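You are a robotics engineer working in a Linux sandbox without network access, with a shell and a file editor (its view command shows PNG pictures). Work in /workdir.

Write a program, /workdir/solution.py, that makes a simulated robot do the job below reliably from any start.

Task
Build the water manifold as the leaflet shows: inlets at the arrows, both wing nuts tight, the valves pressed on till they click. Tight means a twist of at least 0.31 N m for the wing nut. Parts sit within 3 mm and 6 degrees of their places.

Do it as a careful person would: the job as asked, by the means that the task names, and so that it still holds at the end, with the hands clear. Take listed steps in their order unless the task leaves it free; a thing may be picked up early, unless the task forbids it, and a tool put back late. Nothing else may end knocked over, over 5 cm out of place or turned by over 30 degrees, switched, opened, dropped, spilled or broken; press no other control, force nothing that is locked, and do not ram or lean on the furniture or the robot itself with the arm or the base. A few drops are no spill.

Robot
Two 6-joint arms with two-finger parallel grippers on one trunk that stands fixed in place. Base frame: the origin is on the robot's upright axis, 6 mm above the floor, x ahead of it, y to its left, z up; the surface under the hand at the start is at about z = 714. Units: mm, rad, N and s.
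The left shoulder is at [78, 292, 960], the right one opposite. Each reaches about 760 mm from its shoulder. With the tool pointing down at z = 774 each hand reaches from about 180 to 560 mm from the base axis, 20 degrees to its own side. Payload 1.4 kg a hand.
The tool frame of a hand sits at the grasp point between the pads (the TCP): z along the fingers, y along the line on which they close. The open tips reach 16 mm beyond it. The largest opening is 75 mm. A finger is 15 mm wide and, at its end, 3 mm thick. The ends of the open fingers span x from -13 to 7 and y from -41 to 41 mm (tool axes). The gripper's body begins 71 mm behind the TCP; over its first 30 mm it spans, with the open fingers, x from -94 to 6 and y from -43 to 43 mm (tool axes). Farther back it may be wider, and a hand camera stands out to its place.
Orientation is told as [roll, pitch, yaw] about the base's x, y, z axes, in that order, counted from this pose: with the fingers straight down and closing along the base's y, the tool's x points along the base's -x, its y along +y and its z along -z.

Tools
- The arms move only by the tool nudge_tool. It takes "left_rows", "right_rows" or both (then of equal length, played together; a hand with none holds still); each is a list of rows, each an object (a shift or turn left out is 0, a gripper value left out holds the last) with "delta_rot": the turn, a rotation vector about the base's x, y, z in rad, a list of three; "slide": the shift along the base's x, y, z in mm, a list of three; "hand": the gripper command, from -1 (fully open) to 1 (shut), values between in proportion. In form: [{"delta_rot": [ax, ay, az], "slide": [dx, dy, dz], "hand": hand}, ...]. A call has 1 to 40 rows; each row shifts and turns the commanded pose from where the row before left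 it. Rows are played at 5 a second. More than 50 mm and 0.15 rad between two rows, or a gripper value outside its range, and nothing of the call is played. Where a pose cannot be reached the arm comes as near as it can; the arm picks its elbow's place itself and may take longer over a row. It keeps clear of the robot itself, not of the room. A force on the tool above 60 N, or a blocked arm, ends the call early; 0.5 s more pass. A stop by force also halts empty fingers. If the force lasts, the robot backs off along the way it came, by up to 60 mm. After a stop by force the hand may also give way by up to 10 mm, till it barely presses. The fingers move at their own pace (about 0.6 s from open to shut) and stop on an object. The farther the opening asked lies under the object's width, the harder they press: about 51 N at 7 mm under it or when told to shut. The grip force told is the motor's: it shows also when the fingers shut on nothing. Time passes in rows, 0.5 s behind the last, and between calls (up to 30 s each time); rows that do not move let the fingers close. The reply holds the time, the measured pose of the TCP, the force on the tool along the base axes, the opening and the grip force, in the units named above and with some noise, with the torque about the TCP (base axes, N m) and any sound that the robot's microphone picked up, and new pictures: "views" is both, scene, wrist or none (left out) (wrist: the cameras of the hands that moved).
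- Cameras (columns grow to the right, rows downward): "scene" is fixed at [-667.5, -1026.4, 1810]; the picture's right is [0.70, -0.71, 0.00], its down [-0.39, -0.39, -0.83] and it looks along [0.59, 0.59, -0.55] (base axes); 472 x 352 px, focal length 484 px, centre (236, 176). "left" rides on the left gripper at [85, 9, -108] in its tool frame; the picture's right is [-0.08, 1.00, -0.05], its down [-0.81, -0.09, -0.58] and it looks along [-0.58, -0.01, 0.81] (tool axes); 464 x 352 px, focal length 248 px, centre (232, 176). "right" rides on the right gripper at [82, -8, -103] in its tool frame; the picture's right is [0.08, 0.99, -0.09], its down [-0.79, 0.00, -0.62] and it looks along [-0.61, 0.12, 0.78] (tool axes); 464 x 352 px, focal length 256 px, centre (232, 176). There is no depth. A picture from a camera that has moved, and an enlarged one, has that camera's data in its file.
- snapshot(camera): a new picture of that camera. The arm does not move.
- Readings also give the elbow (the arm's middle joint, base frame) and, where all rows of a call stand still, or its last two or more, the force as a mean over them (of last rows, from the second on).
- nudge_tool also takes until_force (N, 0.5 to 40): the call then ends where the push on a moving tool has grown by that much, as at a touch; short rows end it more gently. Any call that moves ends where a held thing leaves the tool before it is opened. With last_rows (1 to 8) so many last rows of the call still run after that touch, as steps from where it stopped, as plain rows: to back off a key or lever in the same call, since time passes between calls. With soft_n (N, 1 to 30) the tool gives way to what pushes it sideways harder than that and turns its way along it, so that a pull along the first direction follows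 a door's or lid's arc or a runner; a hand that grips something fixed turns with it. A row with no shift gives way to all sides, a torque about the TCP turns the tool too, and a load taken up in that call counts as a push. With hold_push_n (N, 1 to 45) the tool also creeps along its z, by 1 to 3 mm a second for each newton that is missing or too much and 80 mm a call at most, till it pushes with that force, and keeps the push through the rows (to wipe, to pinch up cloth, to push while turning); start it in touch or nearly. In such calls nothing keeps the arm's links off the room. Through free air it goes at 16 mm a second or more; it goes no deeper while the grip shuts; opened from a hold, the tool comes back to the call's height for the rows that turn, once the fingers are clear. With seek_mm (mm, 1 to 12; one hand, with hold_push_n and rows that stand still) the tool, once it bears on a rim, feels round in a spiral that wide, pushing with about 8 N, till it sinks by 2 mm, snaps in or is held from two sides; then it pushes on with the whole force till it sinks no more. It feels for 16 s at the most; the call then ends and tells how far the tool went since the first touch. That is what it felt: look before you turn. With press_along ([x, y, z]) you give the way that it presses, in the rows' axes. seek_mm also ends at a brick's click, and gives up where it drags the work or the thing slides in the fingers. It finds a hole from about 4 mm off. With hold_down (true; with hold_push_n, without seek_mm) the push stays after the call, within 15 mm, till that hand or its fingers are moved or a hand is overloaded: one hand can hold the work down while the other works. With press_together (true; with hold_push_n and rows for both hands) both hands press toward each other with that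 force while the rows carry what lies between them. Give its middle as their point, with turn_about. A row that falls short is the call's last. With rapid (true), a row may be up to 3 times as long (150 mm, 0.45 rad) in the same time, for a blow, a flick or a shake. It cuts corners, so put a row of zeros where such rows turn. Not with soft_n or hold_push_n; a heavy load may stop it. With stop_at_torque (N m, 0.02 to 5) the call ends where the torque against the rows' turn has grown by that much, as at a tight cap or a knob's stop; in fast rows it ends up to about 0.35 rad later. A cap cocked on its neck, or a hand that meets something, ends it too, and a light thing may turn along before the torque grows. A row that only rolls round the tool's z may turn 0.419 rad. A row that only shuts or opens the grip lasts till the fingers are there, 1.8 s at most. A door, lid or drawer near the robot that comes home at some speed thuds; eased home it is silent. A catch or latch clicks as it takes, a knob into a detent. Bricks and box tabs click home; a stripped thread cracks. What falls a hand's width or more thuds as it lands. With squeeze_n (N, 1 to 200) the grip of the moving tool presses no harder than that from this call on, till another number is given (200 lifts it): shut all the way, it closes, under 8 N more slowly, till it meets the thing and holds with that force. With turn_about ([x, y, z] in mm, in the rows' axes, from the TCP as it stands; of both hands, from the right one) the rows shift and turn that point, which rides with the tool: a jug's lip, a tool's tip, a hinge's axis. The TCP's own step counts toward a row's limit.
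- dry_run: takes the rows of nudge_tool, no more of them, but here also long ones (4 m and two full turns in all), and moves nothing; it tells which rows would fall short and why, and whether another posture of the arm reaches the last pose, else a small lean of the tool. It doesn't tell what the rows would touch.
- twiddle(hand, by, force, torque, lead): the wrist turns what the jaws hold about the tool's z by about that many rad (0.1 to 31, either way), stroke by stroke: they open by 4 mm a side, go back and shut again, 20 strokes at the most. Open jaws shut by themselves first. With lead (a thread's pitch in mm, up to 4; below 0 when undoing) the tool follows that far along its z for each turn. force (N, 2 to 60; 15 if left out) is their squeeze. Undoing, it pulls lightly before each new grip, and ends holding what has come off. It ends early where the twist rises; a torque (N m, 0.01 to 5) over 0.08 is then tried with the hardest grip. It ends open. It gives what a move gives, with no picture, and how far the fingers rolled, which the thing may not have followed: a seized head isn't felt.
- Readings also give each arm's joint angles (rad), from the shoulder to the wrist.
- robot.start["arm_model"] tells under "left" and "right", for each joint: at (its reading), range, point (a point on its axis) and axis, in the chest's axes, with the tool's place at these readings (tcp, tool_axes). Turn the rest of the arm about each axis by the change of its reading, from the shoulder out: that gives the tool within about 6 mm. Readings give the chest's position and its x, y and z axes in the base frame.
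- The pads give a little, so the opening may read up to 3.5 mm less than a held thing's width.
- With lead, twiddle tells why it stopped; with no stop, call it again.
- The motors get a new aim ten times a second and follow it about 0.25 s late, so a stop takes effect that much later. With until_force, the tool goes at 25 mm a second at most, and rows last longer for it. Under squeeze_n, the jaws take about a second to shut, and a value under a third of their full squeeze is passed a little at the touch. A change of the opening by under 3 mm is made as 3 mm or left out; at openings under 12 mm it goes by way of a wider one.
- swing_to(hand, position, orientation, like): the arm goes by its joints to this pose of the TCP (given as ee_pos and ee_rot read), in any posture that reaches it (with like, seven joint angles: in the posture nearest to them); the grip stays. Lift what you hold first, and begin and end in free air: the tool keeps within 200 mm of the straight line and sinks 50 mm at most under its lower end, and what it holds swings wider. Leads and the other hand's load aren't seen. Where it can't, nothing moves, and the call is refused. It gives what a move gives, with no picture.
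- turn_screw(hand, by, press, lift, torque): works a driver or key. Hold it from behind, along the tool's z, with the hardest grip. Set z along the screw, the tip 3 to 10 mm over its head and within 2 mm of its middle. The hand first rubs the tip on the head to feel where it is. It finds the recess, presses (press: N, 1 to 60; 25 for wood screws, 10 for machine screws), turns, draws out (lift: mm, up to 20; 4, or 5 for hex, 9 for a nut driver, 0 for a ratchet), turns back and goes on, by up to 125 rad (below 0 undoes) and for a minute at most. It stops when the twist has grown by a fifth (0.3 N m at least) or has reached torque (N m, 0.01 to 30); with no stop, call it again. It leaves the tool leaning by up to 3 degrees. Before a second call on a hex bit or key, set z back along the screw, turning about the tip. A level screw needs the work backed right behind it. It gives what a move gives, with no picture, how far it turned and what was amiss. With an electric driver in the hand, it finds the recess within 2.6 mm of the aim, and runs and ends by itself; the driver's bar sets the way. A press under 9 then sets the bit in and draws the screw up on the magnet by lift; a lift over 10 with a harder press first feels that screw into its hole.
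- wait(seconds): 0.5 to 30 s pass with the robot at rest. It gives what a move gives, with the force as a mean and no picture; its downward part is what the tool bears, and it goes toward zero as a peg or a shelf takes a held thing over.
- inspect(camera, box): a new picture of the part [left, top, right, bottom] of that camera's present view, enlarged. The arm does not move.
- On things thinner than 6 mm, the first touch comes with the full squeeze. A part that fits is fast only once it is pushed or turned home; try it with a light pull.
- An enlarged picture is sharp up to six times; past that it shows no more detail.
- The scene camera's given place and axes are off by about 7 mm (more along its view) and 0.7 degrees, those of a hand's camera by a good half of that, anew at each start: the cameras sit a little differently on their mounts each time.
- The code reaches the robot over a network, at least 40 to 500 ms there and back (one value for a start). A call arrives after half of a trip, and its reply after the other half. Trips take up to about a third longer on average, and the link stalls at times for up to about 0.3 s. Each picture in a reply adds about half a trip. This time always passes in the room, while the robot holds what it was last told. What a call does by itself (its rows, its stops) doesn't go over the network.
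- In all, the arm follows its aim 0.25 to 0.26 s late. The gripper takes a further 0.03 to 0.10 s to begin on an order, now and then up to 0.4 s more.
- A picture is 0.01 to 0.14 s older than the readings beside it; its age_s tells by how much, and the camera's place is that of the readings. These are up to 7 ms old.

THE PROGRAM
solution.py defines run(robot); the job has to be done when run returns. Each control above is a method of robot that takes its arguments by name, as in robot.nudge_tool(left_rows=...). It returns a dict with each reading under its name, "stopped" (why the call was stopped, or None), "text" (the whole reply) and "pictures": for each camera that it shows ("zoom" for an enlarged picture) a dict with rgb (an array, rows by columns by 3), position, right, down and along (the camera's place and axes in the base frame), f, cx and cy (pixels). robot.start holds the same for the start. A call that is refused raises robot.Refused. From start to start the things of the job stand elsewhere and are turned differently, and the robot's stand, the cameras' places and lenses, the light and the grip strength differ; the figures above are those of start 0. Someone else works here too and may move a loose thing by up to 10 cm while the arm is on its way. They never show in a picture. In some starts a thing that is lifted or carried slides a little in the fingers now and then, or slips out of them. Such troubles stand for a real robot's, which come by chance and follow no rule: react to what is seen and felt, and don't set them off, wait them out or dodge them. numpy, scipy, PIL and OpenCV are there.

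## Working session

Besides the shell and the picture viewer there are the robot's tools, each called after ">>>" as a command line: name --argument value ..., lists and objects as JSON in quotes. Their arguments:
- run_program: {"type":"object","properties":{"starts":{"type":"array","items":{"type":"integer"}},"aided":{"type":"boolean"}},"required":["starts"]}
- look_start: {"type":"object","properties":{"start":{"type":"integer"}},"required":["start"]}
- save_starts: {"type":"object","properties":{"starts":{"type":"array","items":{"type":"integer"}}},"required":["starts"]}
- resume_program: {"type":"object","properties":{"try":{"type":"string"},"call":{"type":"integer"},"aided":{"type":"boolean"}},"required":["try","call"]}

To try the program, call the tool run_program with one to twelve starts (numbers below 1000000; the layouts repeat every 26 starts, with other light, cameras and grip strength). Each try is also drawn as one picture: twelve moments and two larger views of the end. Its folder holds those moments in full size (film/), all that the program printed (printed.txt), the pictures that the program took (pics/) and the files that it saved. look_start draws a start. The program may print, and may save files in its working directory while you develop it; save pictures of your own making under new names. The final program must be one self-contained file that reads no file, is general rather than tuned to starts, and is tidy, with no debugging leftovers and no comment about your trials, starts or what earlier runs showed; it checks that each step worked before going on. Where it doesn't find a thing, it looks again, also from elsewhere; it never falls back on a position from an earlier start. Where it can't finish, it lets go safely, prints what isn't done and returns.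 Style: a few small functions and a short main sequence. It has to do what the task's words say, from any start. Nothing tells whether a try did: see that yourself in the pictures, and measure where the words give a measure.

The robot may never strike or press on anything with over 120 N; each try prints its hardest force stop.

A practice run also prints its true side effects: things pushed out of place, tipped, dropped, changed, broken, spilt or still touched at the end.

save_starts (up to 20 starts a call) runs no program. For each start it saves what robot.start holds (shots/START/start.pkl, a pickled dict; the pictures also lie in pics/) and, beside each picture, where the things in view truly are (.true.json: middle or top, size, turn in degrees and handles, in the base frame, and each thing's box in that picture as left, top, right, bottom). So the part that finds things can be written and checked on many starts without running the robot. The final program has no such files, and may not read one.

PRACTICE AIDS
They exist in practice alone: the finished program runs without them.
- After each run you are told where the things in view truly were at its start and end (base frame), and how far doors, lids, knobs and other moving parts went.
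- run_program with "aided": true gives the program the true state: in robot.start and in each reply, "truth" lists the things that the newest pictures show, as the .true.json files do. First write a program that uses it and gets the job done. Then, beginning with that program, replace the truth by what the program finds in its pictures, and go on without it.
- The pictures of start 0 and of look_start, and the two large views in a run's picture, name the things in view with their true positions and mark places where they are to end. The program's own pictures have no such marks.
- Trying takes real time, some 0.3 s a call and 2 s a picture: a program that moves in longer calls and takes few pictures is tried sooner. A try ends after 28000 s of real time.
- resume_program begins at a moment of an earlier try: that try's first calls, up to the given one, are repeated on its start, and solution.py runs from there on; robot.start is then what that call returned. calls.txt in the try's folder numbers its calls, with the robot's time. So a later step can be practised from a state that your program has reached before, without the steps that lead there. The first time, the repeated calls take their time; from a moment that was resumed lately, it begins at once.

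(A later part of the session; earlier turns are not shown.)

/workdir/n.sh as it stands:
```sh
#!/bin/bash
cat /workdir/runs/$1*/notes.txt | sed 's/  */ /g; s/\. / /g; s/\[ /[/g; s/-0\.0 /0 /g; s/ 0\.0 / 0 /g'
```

```bash
cd /workdir && ls && ls src dev && wc -l src/*.py && ./n.sh 034_start0 | grep -v sight | tail -50
```

```text
__pycache__
dev
mk.sh
mo.py
mont.py
n.sh
old
pics
runs
shots
solution.py
src
start0
truth.py
dev:
__pycache__
an10.py
an11.py
an12.py
an13.py
an14.py
an15.py
an16.py
an7.py
an8.py
an9.py
ba0.py
base.py
board2.pkl
boardT.pkl
cal2.pkl
cams0.pkl
dbg.py
ed.py
eng.py
fT.pkl
hist.pkl
m_board.py
m_finger.py
m_parts.py
m_small.py
off.py
t1.py
t10.py
t11.py
t12.py
t13.py
t2.py
t3.py
t4.py
t5.py
t6.py
t7.py
t8.py
t9.py
tri.py
vw.py

src:
a_geom.py
b_kit.py
c_fit.py
d_arm.py
e_see.py
f_plan.py
g_job.py
h_move.py
x_cal.py
x_dbg.py
x_dither.py
x_dry.py
x_full.py
x_pics.py
x_pulse.py
x_survey.py
x_t1.py
x_t2.py
x_t3.py
  126 src/a_geom.py
  178 src/b_kit.py
  131 src/c_fit.py
  189 src/d_arm.py
  129 src/e_see.py
  122 src/f_plan.py
  124 src/g_job.py
  279 src/h_move.py
   20 src/x_cal.py
   57 src/x_dbg.py
   17 src/x_dither.py
   17 src/x_dry.py
   27 src/x_full.py
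   34 src/x_pics.py
   19 src/x_pulse.py
   31 src/x_survey.py
   19 src/x_t1.py
   12 src/x_t2.py
   13 src/x_t3.py
 1544 total
#179 t292 refit strap [37.7 -266.8 52.2 6.0 0.4 1.3] d [-0.6 0.3 0.3 1.0 0.1 0.0] 0.75
#179 t292 dest [0.0 -95.2 48.8 0 0.0 0.0] True
#182 t295 refit strap [-3.0 -93.7 93.4 -0.2 0.1 0.9] d [-0.2 0 0.1 -0.5 -0.2 0.6] 0.75
#182 t295 dest [0.0 -95.2 48.8 0 0.0 0.0] True
#185 t297 refit strap [-3.6 -94.0 75.9 -1.2 0.7 0.3] d [-0.4 -0.3 0.2 -0.9 0.2 -0.2] 0.76
#194 t308 lower [-0.2 -0.1 1.3 -0.1 0.2 0.2] [-2.5 -1.8 6.8]
#194 t308 insert True [-0.2 -0.1 1.3 -0.1 0.2 0.2]
#200 t313 refit strap [1.2 -95.1 50.6 0.7 -0.2 -0.4] d [1.4 0.2 0.5 0.8 -0.4 -0.6] 0.83
#200 t313 FITTED strap [1.2 -95.1 50.6 0.7 -0.2 -0.4]
#200 t313 CHECKPOINT 4
#200 t313 plan wing nut [-93.6 -280.3 7.5 91.4 -2.5 -39.3] 4.20
#200 t313 plan wing nut [-104.6 293.9 7.3 87.5 7.3 -118.0] 8.76
#203 t322 refit wing nut [-91.5 -284.4 5.4 87.7 -4.1 -38.3] d [2.1 -4.1 -2.1 -3.9 1.1 0.7] 0.59
#212 t335 take wing nut ('right', '[0.8 10.6 15.1 179.4 50.8 85.9]', 36.0, 34.3, '[-98.2 -300.8 61.0 178.6 -35.1 52.1]')
#214 t335 refit wing nut [-89.7 -287.9 49.3 86.5 -5.5 -33.0] d [-0.5 1.7 -0.1 0 -0.9 5.1] 0.66
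#214 t335 dest [23.8 -397.0 -13.7 15.0 0 49.7] False
#217 t340 refit wing nut [17.2 -394.7 31.7 18.3 -1.1 49.6] d [-1.5 1.0 0.7 2.5 1.5 0.2] 0.71
#217 t340 dest [-11.4 -190.6 1.3 15.0 0 107.1] False
#220 t344 refit wing nut [-15.5 -185.9 44.2 14.0 -0.7 108.3] d [0.3 1.1 -0.1 0.5 -1.5 0.7] 0.64
#220 t344 dest [-11.4 -190.6 1.3 15.0 0 107.1] False
#223 t350 lower [3.1 2.0 1.3 0.1 -0.9 0.4] [-3.6 -1.1 5.1]
#229 t355 refit wing nut None d None 0.14
#229 t355 plan wing nut [-104.6 293.9 7.3 87.5 7.3 -118.0] 7.22
#233 t364 refit wing nut [-103.1 290.9 7.0 87.0 14.6 -117.8] d [1.5 -3.0 -0.3 6.7 -3.0 0.3] 0.71
#241 t376 take wing nut ('left', '[-2.2 8.3 10.1 -1.3 -88.3 105.8]', 36.0, 34.6, '[-111.9 295.9 60.4 179.9 -4.6 152.9]')
#243 t376 refit wing nut [-102.0 290.7 51.2 91.5 18.2 -117.0] d [1.3 -0.8 -0.2 1.1 -5.4 -0.4] 0.89
#243 t376 dest [-108.2 -414.1 -13.2 -15.0 0 -138.2] False
#244 t379 TEXT left hand out of reach: row 10 (row 10: joint 4 at its end (1 is at the shoulder); short by 10.0 mm and 0.052 rad) []
#246 t381 TEXT left hand out of reach: row 2 (row 2: joint 4 at its end (1 is at the shoulder); short by 5.0 mm and 0 rad) []
#249 t382 refit wing nut [-146.9 174.9 121.4 58.7 -0.9 -136.2] d [0.0 0 0.7 -1.2 -2.0 0.0] 0.88
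#249 t382 dest [-108.2 -414.1 -13.2 -15.0 0 -138.2] False
#250 t383 TEXT left hand out of reach: row 2 (row 2: joint 4 at its end (1 is at the shoulder); short by 10.0 mm and 0.052 rad) []
#252 t385 TEXT left hand out of reach: row 2 (row 2: joint 4 at its end (1 is at the shoulder); short by 11.0 mm and 0.017 rad) []
#255 t386 refit wing nut [-145.2 170.2 127.6 60.3 -0.8 -136.7] d [0.0 0.1 0 -0.1 0.2 0.0] 0.87
#255 t386 dest [-108.2 -414.1 -13.2 -15.0 0 -138.2] False
#256 t387 TEXT left hand out of reach: row 2 (row 2: joint 4 at its end (1 is at the shoulder); short by 8.0 mm and 0.052 rad) []
#258 t389 TEXT left hand out of reach: row 2 (row 2: joint 4 at its end (1 is at the shoulder); short by 10.0 mm and 0.017 rad) []
#261 t390 refit wing nut [-143.5 167.0 134.6 62.1 0.2 -137.3] d [0.1 0.1 0.2 0.4 -0.6 -0.2] 0.92
#261 t390 dest [-108.2 -414.1 -13.2 -15.0 0 -138.2] False
#262 t391 TEXT left hand out of reach: row 1 (row 1: joint 4 at its end (1 is at the shoulder); short by 3.0 mm and 0.017 rad) []
#264 t392 TEXT left hand out of reach: row 2 (row 2: joint 4 at its end (1 is at the shoulder); short by 9.0 mm and 0.017 rad) []
#267 t393 refit wing nut [-141.4 164.2 141.2 63.7 0.6 -137.6] d [0 0 0.1 0.1 0.1 -0.1] 0.90
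#267 t393 dest [-108.2 -414.1 -13.2 -15.0 0 -138.2] False
#268 t394 TEXT left hand out of reach: row 1 (row 1: joint 4 at its end (1 is at the shoulder); short by 3.0 mm and 0.017 rad) []
#270 t396 TEXT left hand out of reach: row 2 (row 2: joint 4 at its end (1 is at the shoulder); short by 12.0 mm and 0.017 rad) []
#273 t397 refit wing nut [-138.5 161.0 145.6 65.3 0.5 -137.8] d [0 -0.1 -0.2 -0.4 0.1 -0.1] 0.87
#273 t397 dest [-108.2 -414.1 -13.2 -15.0 0 -138.2] False
#274 t398 TEXT left hand out of reach: row 2 (row 2: joint 4 at its end (1 is at the shoulder); short by 9.0 mm and 0.052 rad) []
#276 t400 TEXT left hand out of reach: row 2 (row 2: joint 4 at its end (1 is at the shoulder); short by 10.0 mm and 0.017 rad) []
#277 t401 CRASH Trouble('no place for the wing nut could be reached') 
```

```bash
cd /workdir && cat src/a_geom.py src/b_kit.py src/c_fit.py
```

```text
import contextlib
import functools
import itertools

import cv2
import numpy as np
from scipy.spatial import ConvexHull
from scipy.spatial.transform import Rotation

X, Y, Z = np.eye(3)
rad = np.radians


class Trouble(Exception):
    """The job can't be carried on."""


class Slipped(Exception):
    """The part has left the fingers."""


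# ---------------------------------------------------------------- poses (4 x 4 matrices, mm)

def unit(v):
    return v / np.maximum(np.linalg.norm(v, axis=-1, keepdims=True), 1e-12)


def pose(position=(0, 0, 0), turn=(0, 0, 0)):
    """A pose from a position and a rotation (vector or matrix)."""
    T, turn = np.eye(4), np.asarray(turn, float)
    T[:3, :3] = turn if turn.ndim == 2 else cv2.Rodrigues(turn)[0]
    T[:3, 3] = position
    return T


def spin(axis, degrees):
    return pose(turn=axis * rad(degrees))


def inv(T):
    return pose(-T[:3, 3] @ T[:3, :3], T[:3, :3].T)


def carry(T, points):
    return np.asarray(points, float) @ T[:3, :3].T + T[:3, 3]


def moved(T, step):
    """T shifted by step[:3] and turned about its own origin by step[3:], in the outer axes."""
    return pose(T[:3, 3] + step[:3], pose(turn=step[3:])[:3, :3] @ T[:3, :3])


def between(A, B):
    """The step that moves A to B."""
    return np.r_[B[:3, 3] - A[:3, 3], Rotation.from_matrix(B[:3, :3] @ A[:3, :3].T).as_rotvec()]


def gap(A, B):
    """Distance (mm) and angle (degrees) between two poses."""
    step = between(A, B)
    return np.linalg.norm(step[:3]), np.degrees(np.linalg.norm(step[3:]))


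# ---------------------------------------------------------------- shapes made of convex solids

def box(x, y, z):
    return np.array(list(itertools.product(x, y, z)), float)


def lathe(profile, x=0, y=0, sides=24):
    """Corners of an upright round solid; profile lists (radius, z)."""
    a = (np.arange(sides) + 0.5) * 2 * np.pi / sides
    return np.vstack([np.c_[x + r * np.cos(a), y + r * np.sin(a), np.full(sides, z)] for r, z in profile])


def both(value):
    return -value, value


class Shape:
    """Convex solids, each a (material, corners) pair, with points strung along their edges."""

    def __init__(self, solids, spacing):
        self.solids, self.corners, samples = [], [corners for _, corners in solids], []
        for material, corners in solids:
            hull = ConvexHull(corners)
            planes = hull.equations[np.unique(hull.equations.round(4) + 0.0, axis=0, return_index=True)[1]]
            middle = (corners.min(0) + corners.max(0)) / 2
            self.solids.append((material, planes, middle, np.linalg.norm(corners - middle, axis=1).max()))
            for face, k in itertools.product(range(len(hull.simplices)), range(3)):
                other = hull.neighbors[face, k]
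                n1, n2 = hull.equations[face, :3], hull.equations[other, :3]
                if other > face and n1 @ n2 < 0.9999:
                    a, b = corners[np.delete(hull.simplices[face], k)]
                    count = int(np.linalg.norm(b - a) / spacing) + 1
                    samples += [np.r_[a + (b - a) * (i + 0.5) / count, unit(b - a), n1, n2] for i in range(count)]
        self.points, self.tangents, self.face1, self.face2 = np.split(np.array(samples), 4, axis=1)

    def hit(self, T, eye, rays):
        """Distance and material of the first solid on each unit ray from eye; steel may mirror what lies under it."""
        eye, rays = carry(inv(T), eye), rays @ T[:3, :3]
        depth, found = np.full(len(rays), np.inf), np.zeros(len(rays), int)
        for material, planes, middle, radius in self.solids:
            offset = middle - eye
            near = np.flatnonzero(offset @ offset - (rays @ offset) ** 2 < radius ** 2)
            slope = rays[near] @ planes[:, :3].T + 1e-12
            t = -(planes[:, :3] @ eye + planes[:, 3]) / slope
            entry = np.where(slope < 0, t, 0)
            enter, leave = entry.max(1), np.where(slope > 0, t, np.inf).min(1)
            first = (enter < leave) & (enter < depth[near])
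            near = near[first]
            depth[near], found[near] = enter[first], material
            if material == STEEL:
                normals = planes[entry[first].argmax(1), :3]
                mirrored = rays[near] - 2 * np.vecdot(rays[near], normals)[:, None] * normals
                found[near[mirrored @ T[2, :3] < 0]] = MIRROR
        return depth, found

    def clearance(self, T, points):
        """Distance of each point from the shape, below zero inside; underrated beyond edges."""
        points = carry(inv(T), points)
        out = np.full(len(points), 30.0)
        for _, planes, middle, radius in self.solids:
            near = np.flatnonzero(((points - middle) ** 2).sum(1) < (radius + 30) ** 2)
            out[near] = np.minimum(out[near], (points[near] @ planes[:, :3].T + planes[:, 3]).max(1))
        return out
# ---------------------------------------------------------------- the kit
# The job's frame has its origin under the middle of the backboard, x towards the HOT label, y towards the arrows.

WOOD, WHITE, BLACK, STEEL, RED, BLUE, BRASS, COPPER, VAGUE, FINGER, GREY, BORE, MIRROR = range(13)
TONE_AXES = np.array([(1 / 3, 1 / 3, 1 / 3), (1.5, -1.5, 0), (-0.75, -0.75, 1.5)])    # light, red, blue
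TONES = np.array([(0, 0, 0), (0.6, -0.3, 0.6), (-0.8, -0.3, 0.6), (0, -0.3, 0.6), (-0.4, 1.2, 0.1), (-0.3, -0.9, 1.5),
                  (-0.1, 0, -0.6), (0, 0.4, -0.2), (0, 0, 0), (-0.6, -0.3, 0.6), (0.1, -0.3, 0.6), (-0.9, -0.3, 0.6),
                  (np.nan,) * 3])
TABLE, BAR_SEAT, STRAP_SEAT, NUT_SEAT, VALVE_SEAT, THREAD_START, STUD_TOP = -15.0, 22.8, 48.8, 58.8, 58.5, 65.0, 69.8
BAR_X, BRACKET_Y, STUB_Y = {RED: 42.0, BLUE: -42.0}, 95.2, 45.0
DOWN = np.diag([-1.0, 1, -1])
WING_SPAN, HUB = 36, 14.8
WING_HEIGHT = {90: 7.4, 119: 4.7}    # how high the wing tips are when a nut lies tipped over by so many degrees
PLAY = 8    # how much wider than a part the jaws open round it


def along_x(corners):
    return corners[:, [2, 0, 1]]


def beam(x, half_width, z, chamfer):
    low, high = z
    return np.vstack([box(x, both(half_width), (low + chamfer, high - chamfer)), box(x, both(half_width - chamfer), z)])


def backboard():
    solids = [(WOOD, box(both(130), both(360), (-0.1, 0))), (VAGUE, box(both(89.6), both(149.4), (0, 15))),
              (WHITE, box(both(89.8), both(149.6), (15, 16)))]
    for s, colour in ((-1, BLUE), (1, RED)):
        x, y = BAR_X[colour], s * BRACKET_Y
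        span = (y - 12, y + 12)
        solids += [(colour, box((s * 70, s * 86.1), both(75.2), (15, 16.05))),
                   (colour, np.vstack([box((x,), (127,), (15, 16.05)), box((x - 11.2, x + 11.2), (147.2,), (15, 16.05))])),
                   (BLACK, box(both(68), span, (16, 26.8))),
                   (BLACK, np.vstack([box(both(30.5), span, (16, 45)), box(both(27.5), (y - 9, y + 9), (48,))])),
                   (GREY, lathe([(3.05, 47), (3.05, STUD_TOP - 0.6), (2.45, STUD_TOP)], 0, y, 16))]
        for u in both(1):
            solids += [(GREY, lathe([(4.1, 15), (4.1, 16.3)], u * 78.1, s * 138.1, 8)),
                       (BLACK, box((u * 53.9, u * 68), span, (16, 47.6)))]
            solids += [(BLACK, box((u * 57.1, u * 68), (y + k * 8.55, y + k * 12), (46.6, 56.6))) for k in both(1)]
    return Shape(solids, 4)


def bar(colour):
    solids = [(colour, beam(both(18.1), 15.05, (-0.05, 30.05), 1.8)),
              (BRASS, along_x(lathe([(10.5, -112.2), (10.5, -118.5)], 0, 15, 6))),
              (colour, along_x(lathe([(13, 112.2), (13, 118)], 0, 15))),
              (BRASS, along_x(lathe([(10.5, 118), (10.5, 135)], 0, 15)))]
    for s in both(1):
        body = np.vstack([beam((s * 18.1, s * 80.2), 15, (0, 30), 1.8), box((s * 82,), both(13.2), (1.8, 28.2))])
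        solids += [(BRASS, body), (BRASS, beam((s * 82, s * 112.2), 11, (4, 26), 1.4)),
                   (BRASS, lathe([(12, 30), (12, 32)], s * STUB_Y)),
                   (COPPER, lathe([(6.1, 32), (6.1, 45.4), (4.5, 47)], s * STUB_Y)),
                   (BORE, lathe([(3.7, 46), (3.7, 47.05)], s * STUB_Y))]
    return Shape(solids, 2.5)


def strap():
    return Shape([(STEEL, box(both(68), both(7.95), (0, 10))), (WOOD, lathe([(3.75, 9), (3.75, 10.05)]))], 2)


def wing_nut():
    wing = [(5.7, 9), (10.7, 18.7), (15.7, 18.8), (17.9, 12), (14.8, 4.9), (6, 1)]
    return Shape([(STEEL, lathe([(7.35, 0.1), (7.35, 8.85)])), (MIRROR, lathe([(3.5, 0), (3.5, 9)]))]
                 + [(STEEL, np.array([(s * r, y, z) for r, z in wing for y in both(1.85)])) for s in both(1)], 1)


def valve(colour):
    handle = np.vstack([beam((17.3, 20.8), 4.3, (17.4, 42.7), 1), box((16.3, 21.8), both(3.3), (18.4, 41.7))])
    return Shape([(BRASS, lathe([(10.35, 0), (10.8, 0.45), (10.8, 40)])), (BORE, lathe([(6.2, -0.05), (6.2, 1)])),
                  (colour, lathe([(11.9, 40), (11.9, 53), (10.9, 54)])), (BORE, lathe([(6.4, 53), (6.4, 54.05)])),
                  (BRASS, along_x(lathe([(3.75, 5), (3.75, 16.3)], 0, 28, 12))), (colour, handle)], 1.5)


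def gripper(opening, material=VAGUE, margin=1.5):
    """The fingers and the body behind them in the tool's frame, grown by a margin."""
    solids = [(VAGUE, box((-96, 10), both(75), (-43, -100)))]
    for s in both(1):
        tip, middle, root = (box((x - margin, 5.6 + margin), (s * (opening / 2 + 0.3 - margin), s * (opening / 2 + y + margin)), (z,))
                             for x, y, z in ((-5.6, 2.7, 16 + margin), (-27, 7.8, -12), (-60, 22, -45)))
        solids += [(material, np.vstack([tip, middle])), (material, np.vstack([middle, root]))]
    return Shape(solids, 2 if material == FINGER else 50)


def fixtures():
    """The job board with its cleats, guides, rails and pegs."""
    solids = [box(both(130), both(360), (TABLE, 0))]
    for s, u in itertools.product(both(1), both(1)):
        solids += [box((u * 40, u * 102), (s * 100, s * 162), (0, 10)), box((u * 55, u * 80), (s * 184, s * 226), (0, 10)),
                   box((42 + u * 38, 48 + u * 38), (s * 244, s * 280), (0, 8)), lathe([(5, 0), (5, 10)], 70 + u * 35, s * 320, 8),
                   lathe([(2.5, 0), (2.5, 10)], -35, s * 320, 8)]
    return Shape([(WOOD, corners) for corners in solids], 100)


def leaflet():
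    """The sheet on its stand, in strips, from the middle of its lower edge."""
    return Shape([(WHITE, carry(spin(Y, -60), box((s, s + 11), both(210), (-0.5, 0)))) for s in range(0, 297, 11)], 12)


def leaning(yaw, lean):
    """The tool's turn when it points down, leans forward by lean and faces yaw (degrees)."""
    return spin(Z, yaw) @ spin(Y, -lean) @ pose(turn=DOWN)


def pinches(width, places, yaws, leans, depths):
    """Grasps across a width, as (tool pose, width, cost); the fingertips go a depth past the place."""
    return [(pose(place) @ leaning(yaw, lean) @ pose((depth / 3 - 0.5, 0, depth - 16)), width, 0.5 * i + 0.4 * k)
            for i, place in enumerate(places) for yaw in yaws for lean in leans for k, depth in enumerate(depths)]


def wing_pinches():
    """Grasps of a lying wing nut by its wing tips, with the fingertips right down on the table."""
    grasps = []
    for side, yaw, lean, pitch in itertools.product((0, 180), (90, 270), range(-35, 41, 5), WING_HEIGHT):
        touch = np.interp(lean, (-35, -20, 0, 20, 40), (-6, -4, 0, 2.5, 4.5))
        low = max((x - touch) * np.sin(rad(lean)) for x in both(5.6))
        tool = pose((0, 0, low + 0.2 - WING_HEIGHT[pitch])) @ leaning(yaw, lean) @ pose((-touch, 0, -16))
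        grasps.append((pose(12 * Z) @ spin(Z, side) @ spin(X, -pitch) @ tool, WING_SPAN, max(lean - 10, 0) / 25 + (pitch > 90)))
    return grasps


class Part:
    """A loose part: the colour and point by which it is spotted, and how it may lie, be held and be put down.

    rests lists stances, each with a tilt from which the part falls into it; slant is how far the hand may lean
    while it fits the part.
    """

    def __init__(self, name, shape, colour, mark, stances, grasps, rests=((0, 0),), slant=55):
        self.name, self.shape, self.colour, self.mark = name, shape, colour, np.array(mark, float)
        self.stances = [pose((0, 0, -carry(S, shape.points - mark)[:, 2].min())) @ S @ pose(-self.mark) for S in stances]
        low, high = shape.points.min(0), shape.points.max(0)
        self.middle, self.size = (low + high) / 2, np.linalg.norm(high - low)
        free = [g for g in grasps if shape.clearance(inv(g[0]), hand_points(g[1] + PLAY)).min() > 1.5]
        self.grasps, self.widths, self.costs = map(np.array, zip(*free))
        self.rests, self.slant, self.T, self.fitted = rests, slant, None, False


@functools.cache
def hand_points(opening):
    """Points all over the fingers, the gripper's body, the wrist and the camera, in the tool's frame."""
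    points = [box(np.linspace(-97, 9, 6), np.linspace(-54, 54, 6), (-67,)), box((-97, -44, 9), (-54, 0, 54), (-100,)),
              box((62, 92, 122), (-32, 0, 32), (-90, -150)), box((-84, -4), both(38), (-150, -205))]
    for z in (16, 11, 5, -3, -12, -22, -33, -45, -60):
        back, thick, margin = (np.interp(-z, (-16, 12, 45, 60), v) for v in ((-5.6, -27, -60, -85), (2.7, 7.8, 22, 22), (0, 1, 3, 3)))
        across = (opening / 2, opening / 2 + thick + margin)
        points += [box(np.linspace(back - margin, 5.6 + margin, 3 + int(-back / 20)), np.multiply(across, s), (z,)) for s in both(1)]
    return np.vstack(points)


def kit():
    """The ten parts, in the leaflet's order."""
    upright, any_lean, some_lean = np.eye(4), range(-130, 131, 10), range(-35, 51, 5)
    names, parts = {RED: "red", BLUE: "blue"}, []
    for colour in (BLUE, RED):
        parts.append(Part(names[colour] + " bar", bar(colour), colour, (0, 0, 20), [upright, spin(X, 90), spin(X, -90)],
                          pinches(30, [(x, 0, 15) for x in (0, 15, -15)], (0, 180), some_lean, (10, 5))))
    for _ in range(2):
        parts.append(Part("strap", strap(), STEEL, (0, 0, 5), [upright, spin(X, 90)],
                          pinches(16, [(x, 0, 5) for x in (0, 15, -15, 30, -30)], (0, 180), some_lean, (3.5, 2, 0.5))))
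    for _ in range(2):
        lying = [spin(X, 90) @ spin(Z, roll) for roll in (0, 18, -18)]
        parts.append(Part("wing nut", wing_nut(), STEEL, (0, 0, 9), [upright, *lying, spin(X, 119)],
                          wing_pinches() + pinches(HUB, [(0, 0, 5)], (0, 180), range(-20, 21, 5), (3, 1.5)),
                          ((0, 15), (0, -15), (0, 30), (0, -30), (1, 0)), 22))
    for colour in (RED, RED, BLUE, BLUE):
        lying = [spin(Y, -tilt) @ spin(Z, roll) for tilt in (88, 65, 115) for roll in (107, -107)]
        parts.append(Part(names[colour] + " valve", valve(colour), colour, (0, 0, 45),
                          [upright, *lying, spin(Y, -88) @ spin(Z, 45), spin(Y, -88) @ spin(Z, -45), spin(Y, 180)],
                          pinches(23.8, [(0, 0, 46), (0, 0, 51)], range(0, 360, 15), any_lean, (6,))
                          + pinches(21.6, [(0, 0, 8)], range(0, 360, 15), (-110, -90, -70, 70, 90, 110), (6,)),
                          ((0, 0), (0, 0), (0, 0), (1, 0), (2, 0)), 32))
    return parts


BOARD, FIXTURES = (backboard(), np.eye(4)), (fixtures(), np.eye(4))




# ---------------------------------------------------------------- fitting shapes to pictures

class View:
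    """A picture with its camera's pose and its colour gradients."""

    def __init__(self, picture, camera):
        self.rgb, self.camera = picture["rgb"], camera
        self.f, self.centre = picture["f"], np.array([picture["cx"], picture["cy"]]) - 0.5
        self.size = np.array(self.rgb.shape[1::-1])
        smooth = cv2.GaussianBlur(self.rgb.astype(np.float32) + 25, (0, 0), 0.8)
        self.tones = cv2.transform(np.log(smooth), TONE_AXES)
        smooth = smooth ** 2
        around = cv2.blur(cv2.blur(smooth, (21, 21)), (21, 21)) * 2
        self.slopes = [cv2.transform(cv2.Sobel(smooth, -1, dx, 1 - dx, scale=1 / 8) / around, TONE_AXES)
                       for dx in (1, 0)]

    def shrunk(self, scale, point):
        """The same view with no more than scale pixels to a mm at the point."""
        k = min(1.0, scale * carry(inv(self.camera), point)[2] / self.f)
        (cx, cy), rgb = (self.centre + 0.5) * k, cv2.resize(self.rgb, None, fx=k, fy=k, interpolation=cv2.INTER_AREA)
        return View({"rgb": rgb, "f": self.f * k, "cx": cx, "cy": cy}, self.camera)

    def project(self, points):
        local = carry(inv(self.camera), points)
        return self.centre + self.f * local[..., :2] / np.maximum(local[..., 2:], 1)

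    def rays(self, pixels):
        flat = (np.asarray(pixels, float) - self.centre) / self.f
        return unit(np.concatenate([flat, np.ones_like(flat[..., :1])], -1)) @ self.camera[:3, :3].T

    def shows(self, pixels, margin=3):
        return ((pixels > margin) & (pixels < self.size - 1 - margin)).all(-1)

    def edge_strength(self, pixels, normals, change):
        """Contrast across the normals (n, 2) at the pixels (n, k, 2), where it suits the expected change of tone."""
        gx, gy = (sample(slope, pixels) for slope in self.slopes)
        nx, ny = normals[:, None, :1], normals[:, None, 1:]
        across, along = gx * nx + gy * ny, gy * nx - gx * ny
        size = np.sqrt(np.vecdot(across, across)) + 1e-6
        suits = np.nan_to_num(np.vecdot(across, change[:, None]) / size, nan=1)
        return np.maximum(size - 0.7 * np.sqrt(np.vecdot(along, along)), 0) * np.clip((suits + 0.1) / 0.6, 0, 1)


def sample(image, pixels):
    return cv2.remap(image, pixels.astype(np.float32), None, cv2.INTER_LINEAR)


def first_hit(scene, eye, rays):
    depths, materials = zip(*[shape.hit(T, eye, rays) for shape, T in scene])
    return np.min(depths, 0), np.choose(np.argmin(depths, 0), materials)


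def outline(view, shape, T, others=()):
    """Edge points of the shape that the view shows with different materials on their two sides."""
    eye, scene = view.camera[:3, 3], [(shape, T), *others]
    sight = carry(inv(T), eye) - shape.points
    front1, front2 = (shape.face1 * sight).sum(1) > 0, (shape.face2 * sight).sum(1) > 0
    crease = front1 & front2 & ((shape.face1 * shape.face2).sum(1) < 0.8)
    index = np.flatnonzero((front1 != front2) | crease)
    index = index[view.shows(view.project(carry(T, shape.points[index])))]
    points = carry(T, shape.points[index])
    pixels, distance = view.project(points), np.linalg.norm(points - eye, axis=1)
    along = view.project(points + 0.1 * shape.tangents[index] @ T[:3, :3].T) - pixels
    normals = unit(along[:, ::-1] * [1, -1])
    depth, material = first_hit(scene, eye, view.rays(np.vstack([pixels + k * normals for k in (-1.2, 0, 1.2)])))
    depth, material = depth.reshape(3, -1), material.reshape(3, -1)
    material[(material == STEEL) & (depth > distance + 4)] = MIRROR
    keep = (material[0] != material[2]) & (depth[1] > distance - 0.6) & (depth.min(0) > distance - 12)
    keep &= (material != VAGUE).all(0) & (np.linalg.norm(along, axis=1) > 0.02 * view.f / distance)
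    return index[keep], pixels[keep], normals[keep], unit(TONES[material[2, keep]] - TONES[material[0, keep]])


def nearest_edges(view, pixels, normals, change, reach):
    """Offset along each normal to the most likely edge, and how far that edge can be trusted."""
    steps = np.arange(-np.ceil(reach) - 1, np.ceil(reach) + 2)
    strength = view.edge_strength(pixels[:, None] + steps[:, None] * normals[:, None], normals, change)
    inner = strength[:, 1:-1]
    peaks = np.where((inner >= strength[:, :-2]) & (inner >= strength[:, 2:]), inner, 0)
    rows, best = np.arange(len(pixels)), np.argmax(np.sqrt(peaks) * np.exp(-0.5 * (steps[1:-1] / reach) ** 2), 1)
    a, b, c = (strength[rows, best + k] for k in range(3))
    offset = steps[best + 1] + np.clip(0.5 * (a - c) / np.minimum(a - 2 * b + c, -1e-6), -0.5, 0.5)
    return offset, np.clip((peaks[rows, best] - 0.012) / 0.05, 0, 1)


def fit(views, shape, T, others=(), spread=(10, 0.1), reaches=(8, 5, 3, 2), known=None):
    """Refine the pose T so that the shape's outline lies on the edges in the views.

    Returns the pose, the share of the outline that met an edge, and the pose's information matrix.
    """
    start = T
    known = np.diag(np.repeat(np.array(spread, float) ** -2, 3)) if known is None else known
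    for reach in reaches:
        found = []
        for view in views:
            index, pixels, normals, change = outline(view, shape, T, others)
            if len(index):
                offset, trust = nearest_edges(view, pixels, normals, change, reach)
                found.append((view, shape.points[index], normals, (pixels * normals).sum(1) + offset, trust))
        if not found:
            return T, 0.0, known
        trust = np.concatenate([f[4] for f in found])
        for scale in (reach, reach / 2, reach / 3, reach / 3):
            error, jacobian = map(np.concatenate, zip(*[edge_errors(T, *f[:4]) for f in found]))
            weight = 0.2 * trust / (1 + (error / scale) ** 2) ** 2
            information = jacobian.T * weight @ jacobian + known
            T = moved(T, np.linalg.solve(information, jacobian.T * weight @ error + known @ between(T, start)))
    return T, float(np.mean(np.sqrt(trust) * (np.abs(error) < 1.2))), information


def edge_errors(T, view, points, normals, seen):
    """Pixel errors across the edges, and how a step of the pose T changes them."""
    points = carry(T, points)
    local = carry(inv(view.camera), points)
    flat = (local[:, :2] / local[:, 2:] * normals).sum(1)
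    slope = np.c_[normals, -flat] * view.f / local[:, 2:] @ view.camera[:3, :3].T
    return seen - view.f * flat - normals @ view.centre, np.c_[slope, np.cross(points - T[:3, 3], slope)]


def slide(view, shape, T, reach, others=(), step=1):
    """Shift T across the view by up to reach pixels to where its outline meets most edges."""
    index, pixels, normals, change = outline(view, shape, T, others)
    if len(index) < 10:
        return T, 0.0
    every = len(index) // 300 + 1
    shifts = np.mgrid[-reach:reach + 1:step, -reach:reach + 1:step].reshape(2, -1).T
    strength = view.edge_strength(pixels[::every, None] + shifts, normals[::every], change[::every])
    score = np.sqrt(np.minimum(strength, 0.1) / 0.1).mean(0)
    depth = carry(inv(view.camera), carry(T, shape.points[index]))[:, 2].mean()
    return pose(view.camera[:3, :2] @ shifts[score.argmax()] * depth / view.f) @ T, float(score.max())
```

```bash
cd /workdir && cat src/d_arm.py src/e_see.py
```

```text
# ---------------------------------------------------------------- the arms

SIDES = {"left": 1, "right": -1}
WRIST = np.array([-44.0, 0, -166])
UPPER_ARM, FOREARM, CRANK, WRIST_LINK = 264.0, 252.2, 0.2405, 74.5
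LOWEST = np.array([-2.0, -1.2, 0.50, -1.46, -1.40, -1.98])
HIGHEST = np.array([2.0, 1.9, 2.90, 1.48, 1.40, 1.98])
STICTION = np.array([0.008, 0.023, 0.016, 0.017, 0.016, 0.017])
STIFFNESS = np.array([80, 80, 80, 10, 10, 10]) * 1000    # N mm / rad
BACKLASH = np.array([0.0034, 0.0015, 0.0004, 0.0011, 0.0022, 0.0017])


def joints_at(T):
    """The six joint angles that put the TCP at T (one pose or a stack of them, seen from the shoulder)."""
    x, z = T[..., :3, 0], T[..., :3, 2]
    wrist = T[..., :3, 3] + T[..., :3, :3] @ WRIST
    ahead = unit(wrist * [1, 1, 0])
    across = np.cross(Z, ahead)
    link = np.arctan2(np.vecdot(z, ahead), z[..., 2]) % (2 * np.pi)
    out, up = np.vecdot(wrist, ahead) - 20 - WRIST_LINK * np.sin(link), wrist[..., 2] - WRIST_LINK * np.cos(link)
    bend = np.arccos(np.clip((out ** 2 + up ** 2 - UPPER_ARM ** 2 - FOREARM ** 2) / (2 * UPPER_ARM * FOREARM), -1, 1))
    shoulder = np.arctan2(out, up) - np.arctan2(FOREARM * np.sin(bend), UPPER_ARM + FOREARM * np.cos(bend))
    pivot = unit(np.cross(across, z))
    return np.stack([np.arctan2(ahead[..., 1], ahead[..., 0]), shoulder, bend + CRANK, link - shoulder - bend - CRANK,
                     np.arcsin(np.clip(np.vecdot(z, across), -1, 1)),
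                     np.arctan2(np.vecdot(x, np.cross(z, pivot)), np.vecdot(x, pivot))], -1)


def tool_at(q):
    """The pose of the TCP at the joint angles q, seen from the shoulder."""
    ahead, across = np.array([[np.cos(q[0]), np.sin(q[0]), 0], [-np.sin(q[0]), np.cos(q[0]), 0]])
    upper, fore, link = (np.sin(a) * ahead + np.cos(a) * Z for a in (q[1], q[1] + q[2] - CRANK, q[1:4].sum()))
    z, pivot = np.cos(q[4]) * link + np.sin(q[4]) * across, np.cross(across, link)
    x = np.cos(q[5]) * pivot + np.sin(q[5]) * np.cross(z, pivot)
    axes = np.c_[x, np.cross(z, x), z]
    return pose(20 * ahead + UPPER_ARM * upper + FOREARM * fore + WRIST_LINK * link - axes @ WRIST, axes)


def sag(q):
    """What the arm's weight bends into its joints, unseen by the motors."""
    lean = np.cos(q[4]) * np.sin(q[1:4].sum())
    return 0.004 * np.array([0, np.sin(q[1]), np.sin(q[1] + q[2] - CRANK), lean + np.tanh(20 * lean) / 2, 0, 0])


class Arm:
    """One arm with its camera. Its poses are in the job's frame, corrected by every sight of the backboard."""

    def __init__(self, robot, side):
        self.robot, self.side, self.origin = robot, side, np.array([60, 300 * SIDES[side], 960])
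        self.shoulder, self.errors, self.slack, self.motors = pose(self.origin), np.zeros(15), 0, None
        self.doubt = np.diag(np.repeat([50, 0.012, 0.1, 0.015, 0.05, 0.006], [3, 2, 1, 3, 3, 3]) ** 2)
        self.lead, self.shunned, self.news = np.array([-STICTION, STICTION]), [], ""
        self.read(robot.start)
        self.aim = self.reading
        picture = robot.start["pictures"][side]
        axes = Rotation.from_matrix(np.c_[picture["right"], picture["down"], picture["along"]]).as_matrix()
        self.lens = View(picture, np.eye(4))
        self.mount = inv(self.reading) @ pose(picture["position"] - self.origin, axes)

    def read(self, reply):
        self.reply, self.opening = reply, reply[self.side + "_opening"]
        self.force = np.array(reply[self.side + "_contact_force"])
        turn = Rotation.from_euler("xyz", reply[self.side + "_ee_rot"]).as_matrix()
        self.reading = pose(reply[self.side + "_ee_pos"] - self.origin, turn @ DOWN)
        motors = joints_at(self.reading)
        step = motors - (motors if self.motors is None else self.motors)
        self.motors, self.slack = motors, np.clip(self.slack - step, -BACKLASH, BACKLASH)
        self.doubt[6:12, 6:12] += np.diag(1e-6 * np.repeat([1, 4], 3) * (np.abs(step).max() + 0.05))

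    def joints_with(self, errors):
        return self.motors + errors[6:12] + sag(self.motors) + self.slack

    def camera_with(self, errors):
        tool = moved(self.shoulder, errors[:6]) @ tool_at(self.joints_with(errors))
        return tool @ pose(turn=errors[12:]) @ self.mount

    base = property(lambda self: moved(self.shoulder, self.errors[:6]))
    q = property(lambda self: self.joints_with(self.errors))
    tool = property(lambda self: self.base @ tool_at(self.q))
    camera = property(lambda self: self.camera_with(self.errors))

    def joints(self, T):
        return joints_at(inv(self.base) @ T)

    def leeway(self, tools):
        """How far (rad) the joints stay from their ends, and the hand from the robot's body, at each tool pose."""
        tools = inv(self.base) @ tools
        q, camera, body = joints_at(tools) - self.errors[6:12], tools @ (103, 0, -126, 1), tools @ (-44, 0, -85, 1)
        room = [np.hypot(np.maximum(p[:, 0] - 69, 0), p[:, 2] + 140) - r for p, r in ((camera, 60), (body, 115))]
        room += [np.hypot(camera[:, 0], camera[:, 1]) - 100, 200 * (1.15 + SIDES[self.side] * q[:, 0])]
        return np.c_[q - LOWEST, HIGHEST - q, np.transpose(room) / 200].min(1)

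    def learn(self, seen, information):
        """Kalman update of the arm's errors, from the pose at which the backboard was seen instead of the origin."""
        camera, before, noise = inv(seen) @ self.camera, self.errors, np.linalg.inv(information)
        noise += np.diag(np.repeat([0.1, 0.001], 3) ** 2)
        for _ in range(3):
            back = inv(self.camera)
            J = np.array([between(np.eye(4), self.camera_with(self.errors + step) @ back) for step in np.eye(15) / 1e5]).T * 1e5
            gain = self.doubt @ J.T @ np.linalg.inv(J @ self.doubt @ J.T + noise)
            self.errors = before + gain @ (between(np.eye(4), camera @ back) + J @ (self.errors - before))
        self.doubt = self.doubt - gain @ J @ self.doubt

    def play(self, aims, hand=None, **options):
        """Send the commanded pose through aims. Tells whether all rows were played."""
        rows = []
        for aim in aims:
            step = between(self.aim, aim)
            count = int(max(np.linalg.norm(step[:3]) / 48, np.linalg.norm(step[3:]) / 0.145)) + 1
            rows += [{"slide": (step[:3] / count).tolist(), "delta_rot": (step[3:] / count).tolist()}] * count
            self.aim = aim
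        if hand is not None:
            rows[0] = dict(rows[0], hand=hand)
        for first in range(0, len(rows), 40):
            self.read(self.robot.nudge_tool(**{self.side + "_rows": rows[first:first + 40]}, **options))
            self.news = self.reply["text"]
            if self.reply["stopped"] or "out of reach" in self.news:
                self.relax()
                if "left the tool" in self.news:
                    raise Slipped
                return False
        return True

    def relax(self):
        """Command the very pose that the motors have reached."""
        position, orientation, like = (self.reply[self.side + key] for key in ("_ee_pos", "_ee_rot", "_joint angles"))
        self.aim = self.reading
        with contextlib.suppress(self.robot.Refused):
            self.read(self.robot.swing_to(hand=self.side, position=position, orientation=orientation, like=like))

    def drive(self, path, learn=True, **options):
        """Follow a path of joint angles, each joint commanded ahead by what it needs to get moving."""
        before, aims, way = self.q, [], np.zeros(6)
        for last, q in zip([before, *path], path):
            way = np.where(np.abs(q - last) > 0.0007, np.sign(q - last), way)
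            command = q + np.where(way == 0, self.lead.mean(0), self.lead[(way > 0) * 1, range(6)])
            aims.append(tool_at(command - self.errors[6:12] - sag(q)))
        done = self.play(aims + aims[-1:], **options)
        if done and learn:
            lag, stuck = command - self.q, np.abs(self.q - before) < 0.001
            for j in np.flatnonzero(way):
                own = int(way[j] > 0)
                self.lead[own, j] += (1 if stuck[j] else 0.7) * (lag[j] - self.lead[own, j])
                width = np.clip(self.lead[1, j] - self.lead[0, j], STICTION[j], 3 * STICTION[j])
                self.lead[1 - own, j] = self.lead[own, j] - way[j] * width
        return done

    def line(self, goal, pace=30, **options):
        """Go straight to a pose, pace mm a row."""
        start = self.tool
        step = between(start, goal)
        count = int(max(np.linalg.norm(step[:3]) / pace, np.linalg.norm(step[3:]) / (0.004 * pace))) + 1
        return self.drive(self.joints(np.array([moved(start, step * (i + 1) / count) for i in range(count)])), **options)

    def arc(self, goal, lift=0.0):
        """A path to the joint angles goal, on which the shoulder rises by lift (rad)."""
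        step = goal - self.q
        count = int(max(np.abs(step / [0.07, 0.07, 0.09, 0.12, 0.12, 0.12]).max(), 1) + lift / 0.025) + 1
        share = np.arange(1, count + 1)[:, None] / count
        return self.q + step * (3 - 2 * share) * share ** 2 - lift * np.sin(np.pi * share) * np.eye(6)[1]

    def settle(self, goal, within=0.6, tries=5):
        """Correct the rest error until the TCP is within so many mm (and degrees) of the goal."""
        for _ in range(tries):
            if max(gap(self.tool, goal)) < within:
                break
            self.drive([self.joints(goal)])

    def bear(self, T, point, loads):
        """With the tool at the pose T, bear on a point with one load after another (N and N mm)."""
        q, tip = self.joints(T), inv(T) @ pose(point)
        J = np.array([between(T @ tip, self.base @ tool_at(q + step) @ tip) for step in np.eye(6) / 1e5]).T * 1e5
        return self.drive(q + loads @ J / STIFFNESS, learn=False)

    def set_jaws(self, opening, **options):
        if abs(opening - self.opening) > 2:
            self.play([self.aim], hand=float(np.clip(1 - opening / 37.5, -1, 1)), **options)

    def picture(self, point=None, span=None):
        """The camera's view; with a point, the part of it that shows span mm around that point, enlarged."""
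        if point is None:
            return View(self.robot.snapshot(camera=self.side)["pictures"][self.side], self.camera)
        point, size = carry(inv(self.camera), point), self.lens.size
        part = size * np.clip(span * self.lens.f / max(point[2], 1) / size[1], 1 / 6, 1)
        corner = np.clip(self.lens.project(point) - part / 2, 0, size - part)
        reply = self.robot.inspect(camera=self.side, box=[*map(float, corner), *map(float, corner + part)])
        return View(reply["pictures"]["zoom"], self.camera)


# ---------------------------------------------------------------- finding things

PARKED = np.array([0.5, -0.45, 1.9, 1.45, 0, 0])
SIGHT = unit(np.array([0, -0.3, 1]))    # the middle of what a camera sees past the fingers, in its own axes


def patches(mask, least):
    """The middles of the mask's patches of at least so many pixels, largest first."""
    _, _, stats, middles = cv2.connectedComponentsWithStats(mask.astype(np.uint8))
    return [middles[i] for i in 1 + np.argsort(-stats[1:, 4]) if stats[i, 4] >= least]


def on_level(view, pixel, z):
    eye, ray = view.camera[:3, 3], view.rays(pixel)
    return eye + ray * (z - eye[2]) / ray[..., 2:]


def lookout(arm, target, distance, yaw=0, lean=-15):
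    """Joint angles from which the camera sees the target, with the tool turned as nearly as it can as asked."""
    turns = sorted(itertools.product(range(-120, 121, 15), range(-15, 61, 5)),
                   key=lambda t: abs(t[0] - yaw) + 3 * abs(t[1] - lean))
    tools = pose(target) @ np.array([leaning(*t) for t in turns]) @ pose(-carry(arm.mount, SIGHT * distance))
    return arm.joints(tools[np.argmax(np.minimum(arm.leeway(tools), 0.05))])


def mount_by_fingers(arm, view):
    """The camera's place on the tool as the open fingers in the view tell it, or None."""
    fingers = gripper(arm.opening, FINGER, 0)
    tool = view.camera @ inv(arm.mount)
    tool, share, _ = fit([view], fingers, slide(view, fingers, tool, 20)[0], spread=(6, 0.0001))
    return inv(tool) @ view.camera if share > 0.6 else None


def board_in(arm, view):
    """The pose of the backboard in a view, or None. Any two blue patches may be the ends of its COLD label."""
    hand, fits, eye = [(gripper(arm.opening, margin=4), arm.tool)], [], view.camera[:3, 3]
    ends = [on_level(view, pixel, 750) - eye for pixel in patches(view.tones[..., 2] > 0.45, 40)[:6]]
    for a, b in itertools.permutations(ends, 2):
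        scale = 96 / np.linalg.norm(b - a)
        if 0.7 < scale < 1.4:
            guess = pose(eye + scale * (a + b) / 2, Z * np.arctan2(a[0] - b[0], b[1] - a[1])) @ pose((78, 0, -16))
            fits.append(fit([view], BOARD[0], guess, hand, (30, 0.1), (12, 10, 8, 5, 3, 2)))
    T, share, _ = max(fits, key=lambda f: f[1], default=(None, 0, None))
    return T if share > 0.6 else None


def sight_board(arm, view, others=()):
    """Correct the arm's idea of where it is, and the view's, by what the view shows of the backboard."""
    others = [(gripper(arm.opening, margin=2), arm.tool), *others]
    for reach in (0, 30):
        T, _ = slide(view, *BOARD, reach, others, 2)
        T, share, information = fit([view], BOARD[0], T, others, (20, 0.05), (4 + reach / 3, 4, 3, 2))
        if share > 0.65 and merit(view, BOARD[0], T, share, others) > 40:
            arm.learn(T, information)
            view.camera = arm.camera
            return True
    return False


def parked(arm):
    return PARKED * [SIDES[arm.side], 1, 1, 1, 1, 1]


def find_board(arm):
    """Find the backboard, and by it and by the fingers how the arm and its camera truly stand."""
    side, mounts = SIDES[arm.side], []

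    def look(*where):
        arm.drive(arm.arc(lookout(arm, *where)))
        view = arm.picture()
        mounts.extend(mount for mount in [mount_by_fingers(arm, view)] if mount is not None)
        arm.mount[:3, 3] = np.median(mounts or [arm.mount], 0)[:3, 3]
        view.camera = arm.camera
        return view

    for x, y in ((400, 0), (480, 0), (320, 0), (420, 200), (420, -200)):
        T = board_in(arm, look((x, y, 750), 400, -30 * side, 5))
        if T is not None:
            break
    else:
        raise Trouble("the backboard was not found")
    level = pose(T[:3, 3], Z * np.arctan2(T[1, 0], T[0, 0]))
    arm.shoulder = inv(level) @ arm.shoulder
    arm.learn(inv(level) @ T, np.diag(np.repeat([3, 0.02], 3) ** -2))
    for distance, yaw, lean in ((300, -30, 15), (260, -30, -10), (300, 50, 0), (280, -100, 20), (300, 0, 40)):
        sight_board(arm, look((0, 20 * side, 30), distance, yaw * side, lean))


def floor_at(points):
    return np.where((np.abs(points[..., :2]) < (130, 360)).all(-1), 0, TABLE)


def spots(view, colour, known):
    """Pixels where a patch of that colour lies on the table and none of the known things accounts for it."""
    middle = np.array([-100, 110, 150])
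    contrast = view.tones - (cv2.medianBlur(np.clip(view.tones * 60 + middle, 0, 255).astype(np.uint8), 51) - middle) / 60
    blue = view.tones[..., 2] > 0.3
    mask = {RED: contrast[..., 1] > 0.55, BLUE: blue, STEEL: (contrast[..., 2] > 0.17) & ~blue}[colour]
    pixels = np.argwhere(mask)[:, ::-1]
    free = (np.abs(on_level(view, pixels, 0)[:, :2]) < (330, 560)).all(1)
    for shift in ((0, 0), (3, 0), (-3, 0), (0, 3), (0, -3)):
        free &= np.isin(first_hit(known, view.camera[:3, 3], view.rays(pixels + shift))[1], WOOD)
    mask[tuple(pixels[~free, ::-1].T)] = False
    return patches(mask, 20)


def merit(view, shape, T, share, others):
    """How much more of the shape's outline meets edges than would by chance."""
    return (share - 0.4) * len(outline(view, shape, T, others)[0])


def search(view, part, ray, others):
    """The pose of the part, lying about where the ray from the camera ends, that best fits the view, and its share."""
    eye, guesses = view.camera[:3, 3], []
    point = eye + ray * (10 - eye[2]) / ray[2]
    scale = 7 / np.sqrt(part.size)
    coarse, fine = view.shrunk(scale, point), view.shrunk(min(2.5 * scale, 2), point)
    for stance, yaw in itertools.product(part.stances, np.arange(0, 360, 9 * scale)):
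        level = floor_at(point) + carry(stance, part.mark)[2]
        T = pose(eye + ray * (level - eye[2]) / ray[2] - carry(stance, part.mark)) @ spin(Z, yaw) @ stance
        guesses.append(slide(coarse, part.shape, T, 10, others[:1], 2))
    best = [T for T, _ in sorted(guesses, key=lambda g: -g[1])[:16]]
    for picture, reaches, count in ((coarse, (3, 2), 5), (fine, (5, 3, 2, 2), 1)):
        fits = [fit([picture], part.shape, T, others, (6, 0.25), reaches)[:2] for T in best]
        fits.sort(key=lambda f: -merit(picture, part.shape, *f, others))
        best = [T for T, _ in fits[:count]]
    return fits[0]
```

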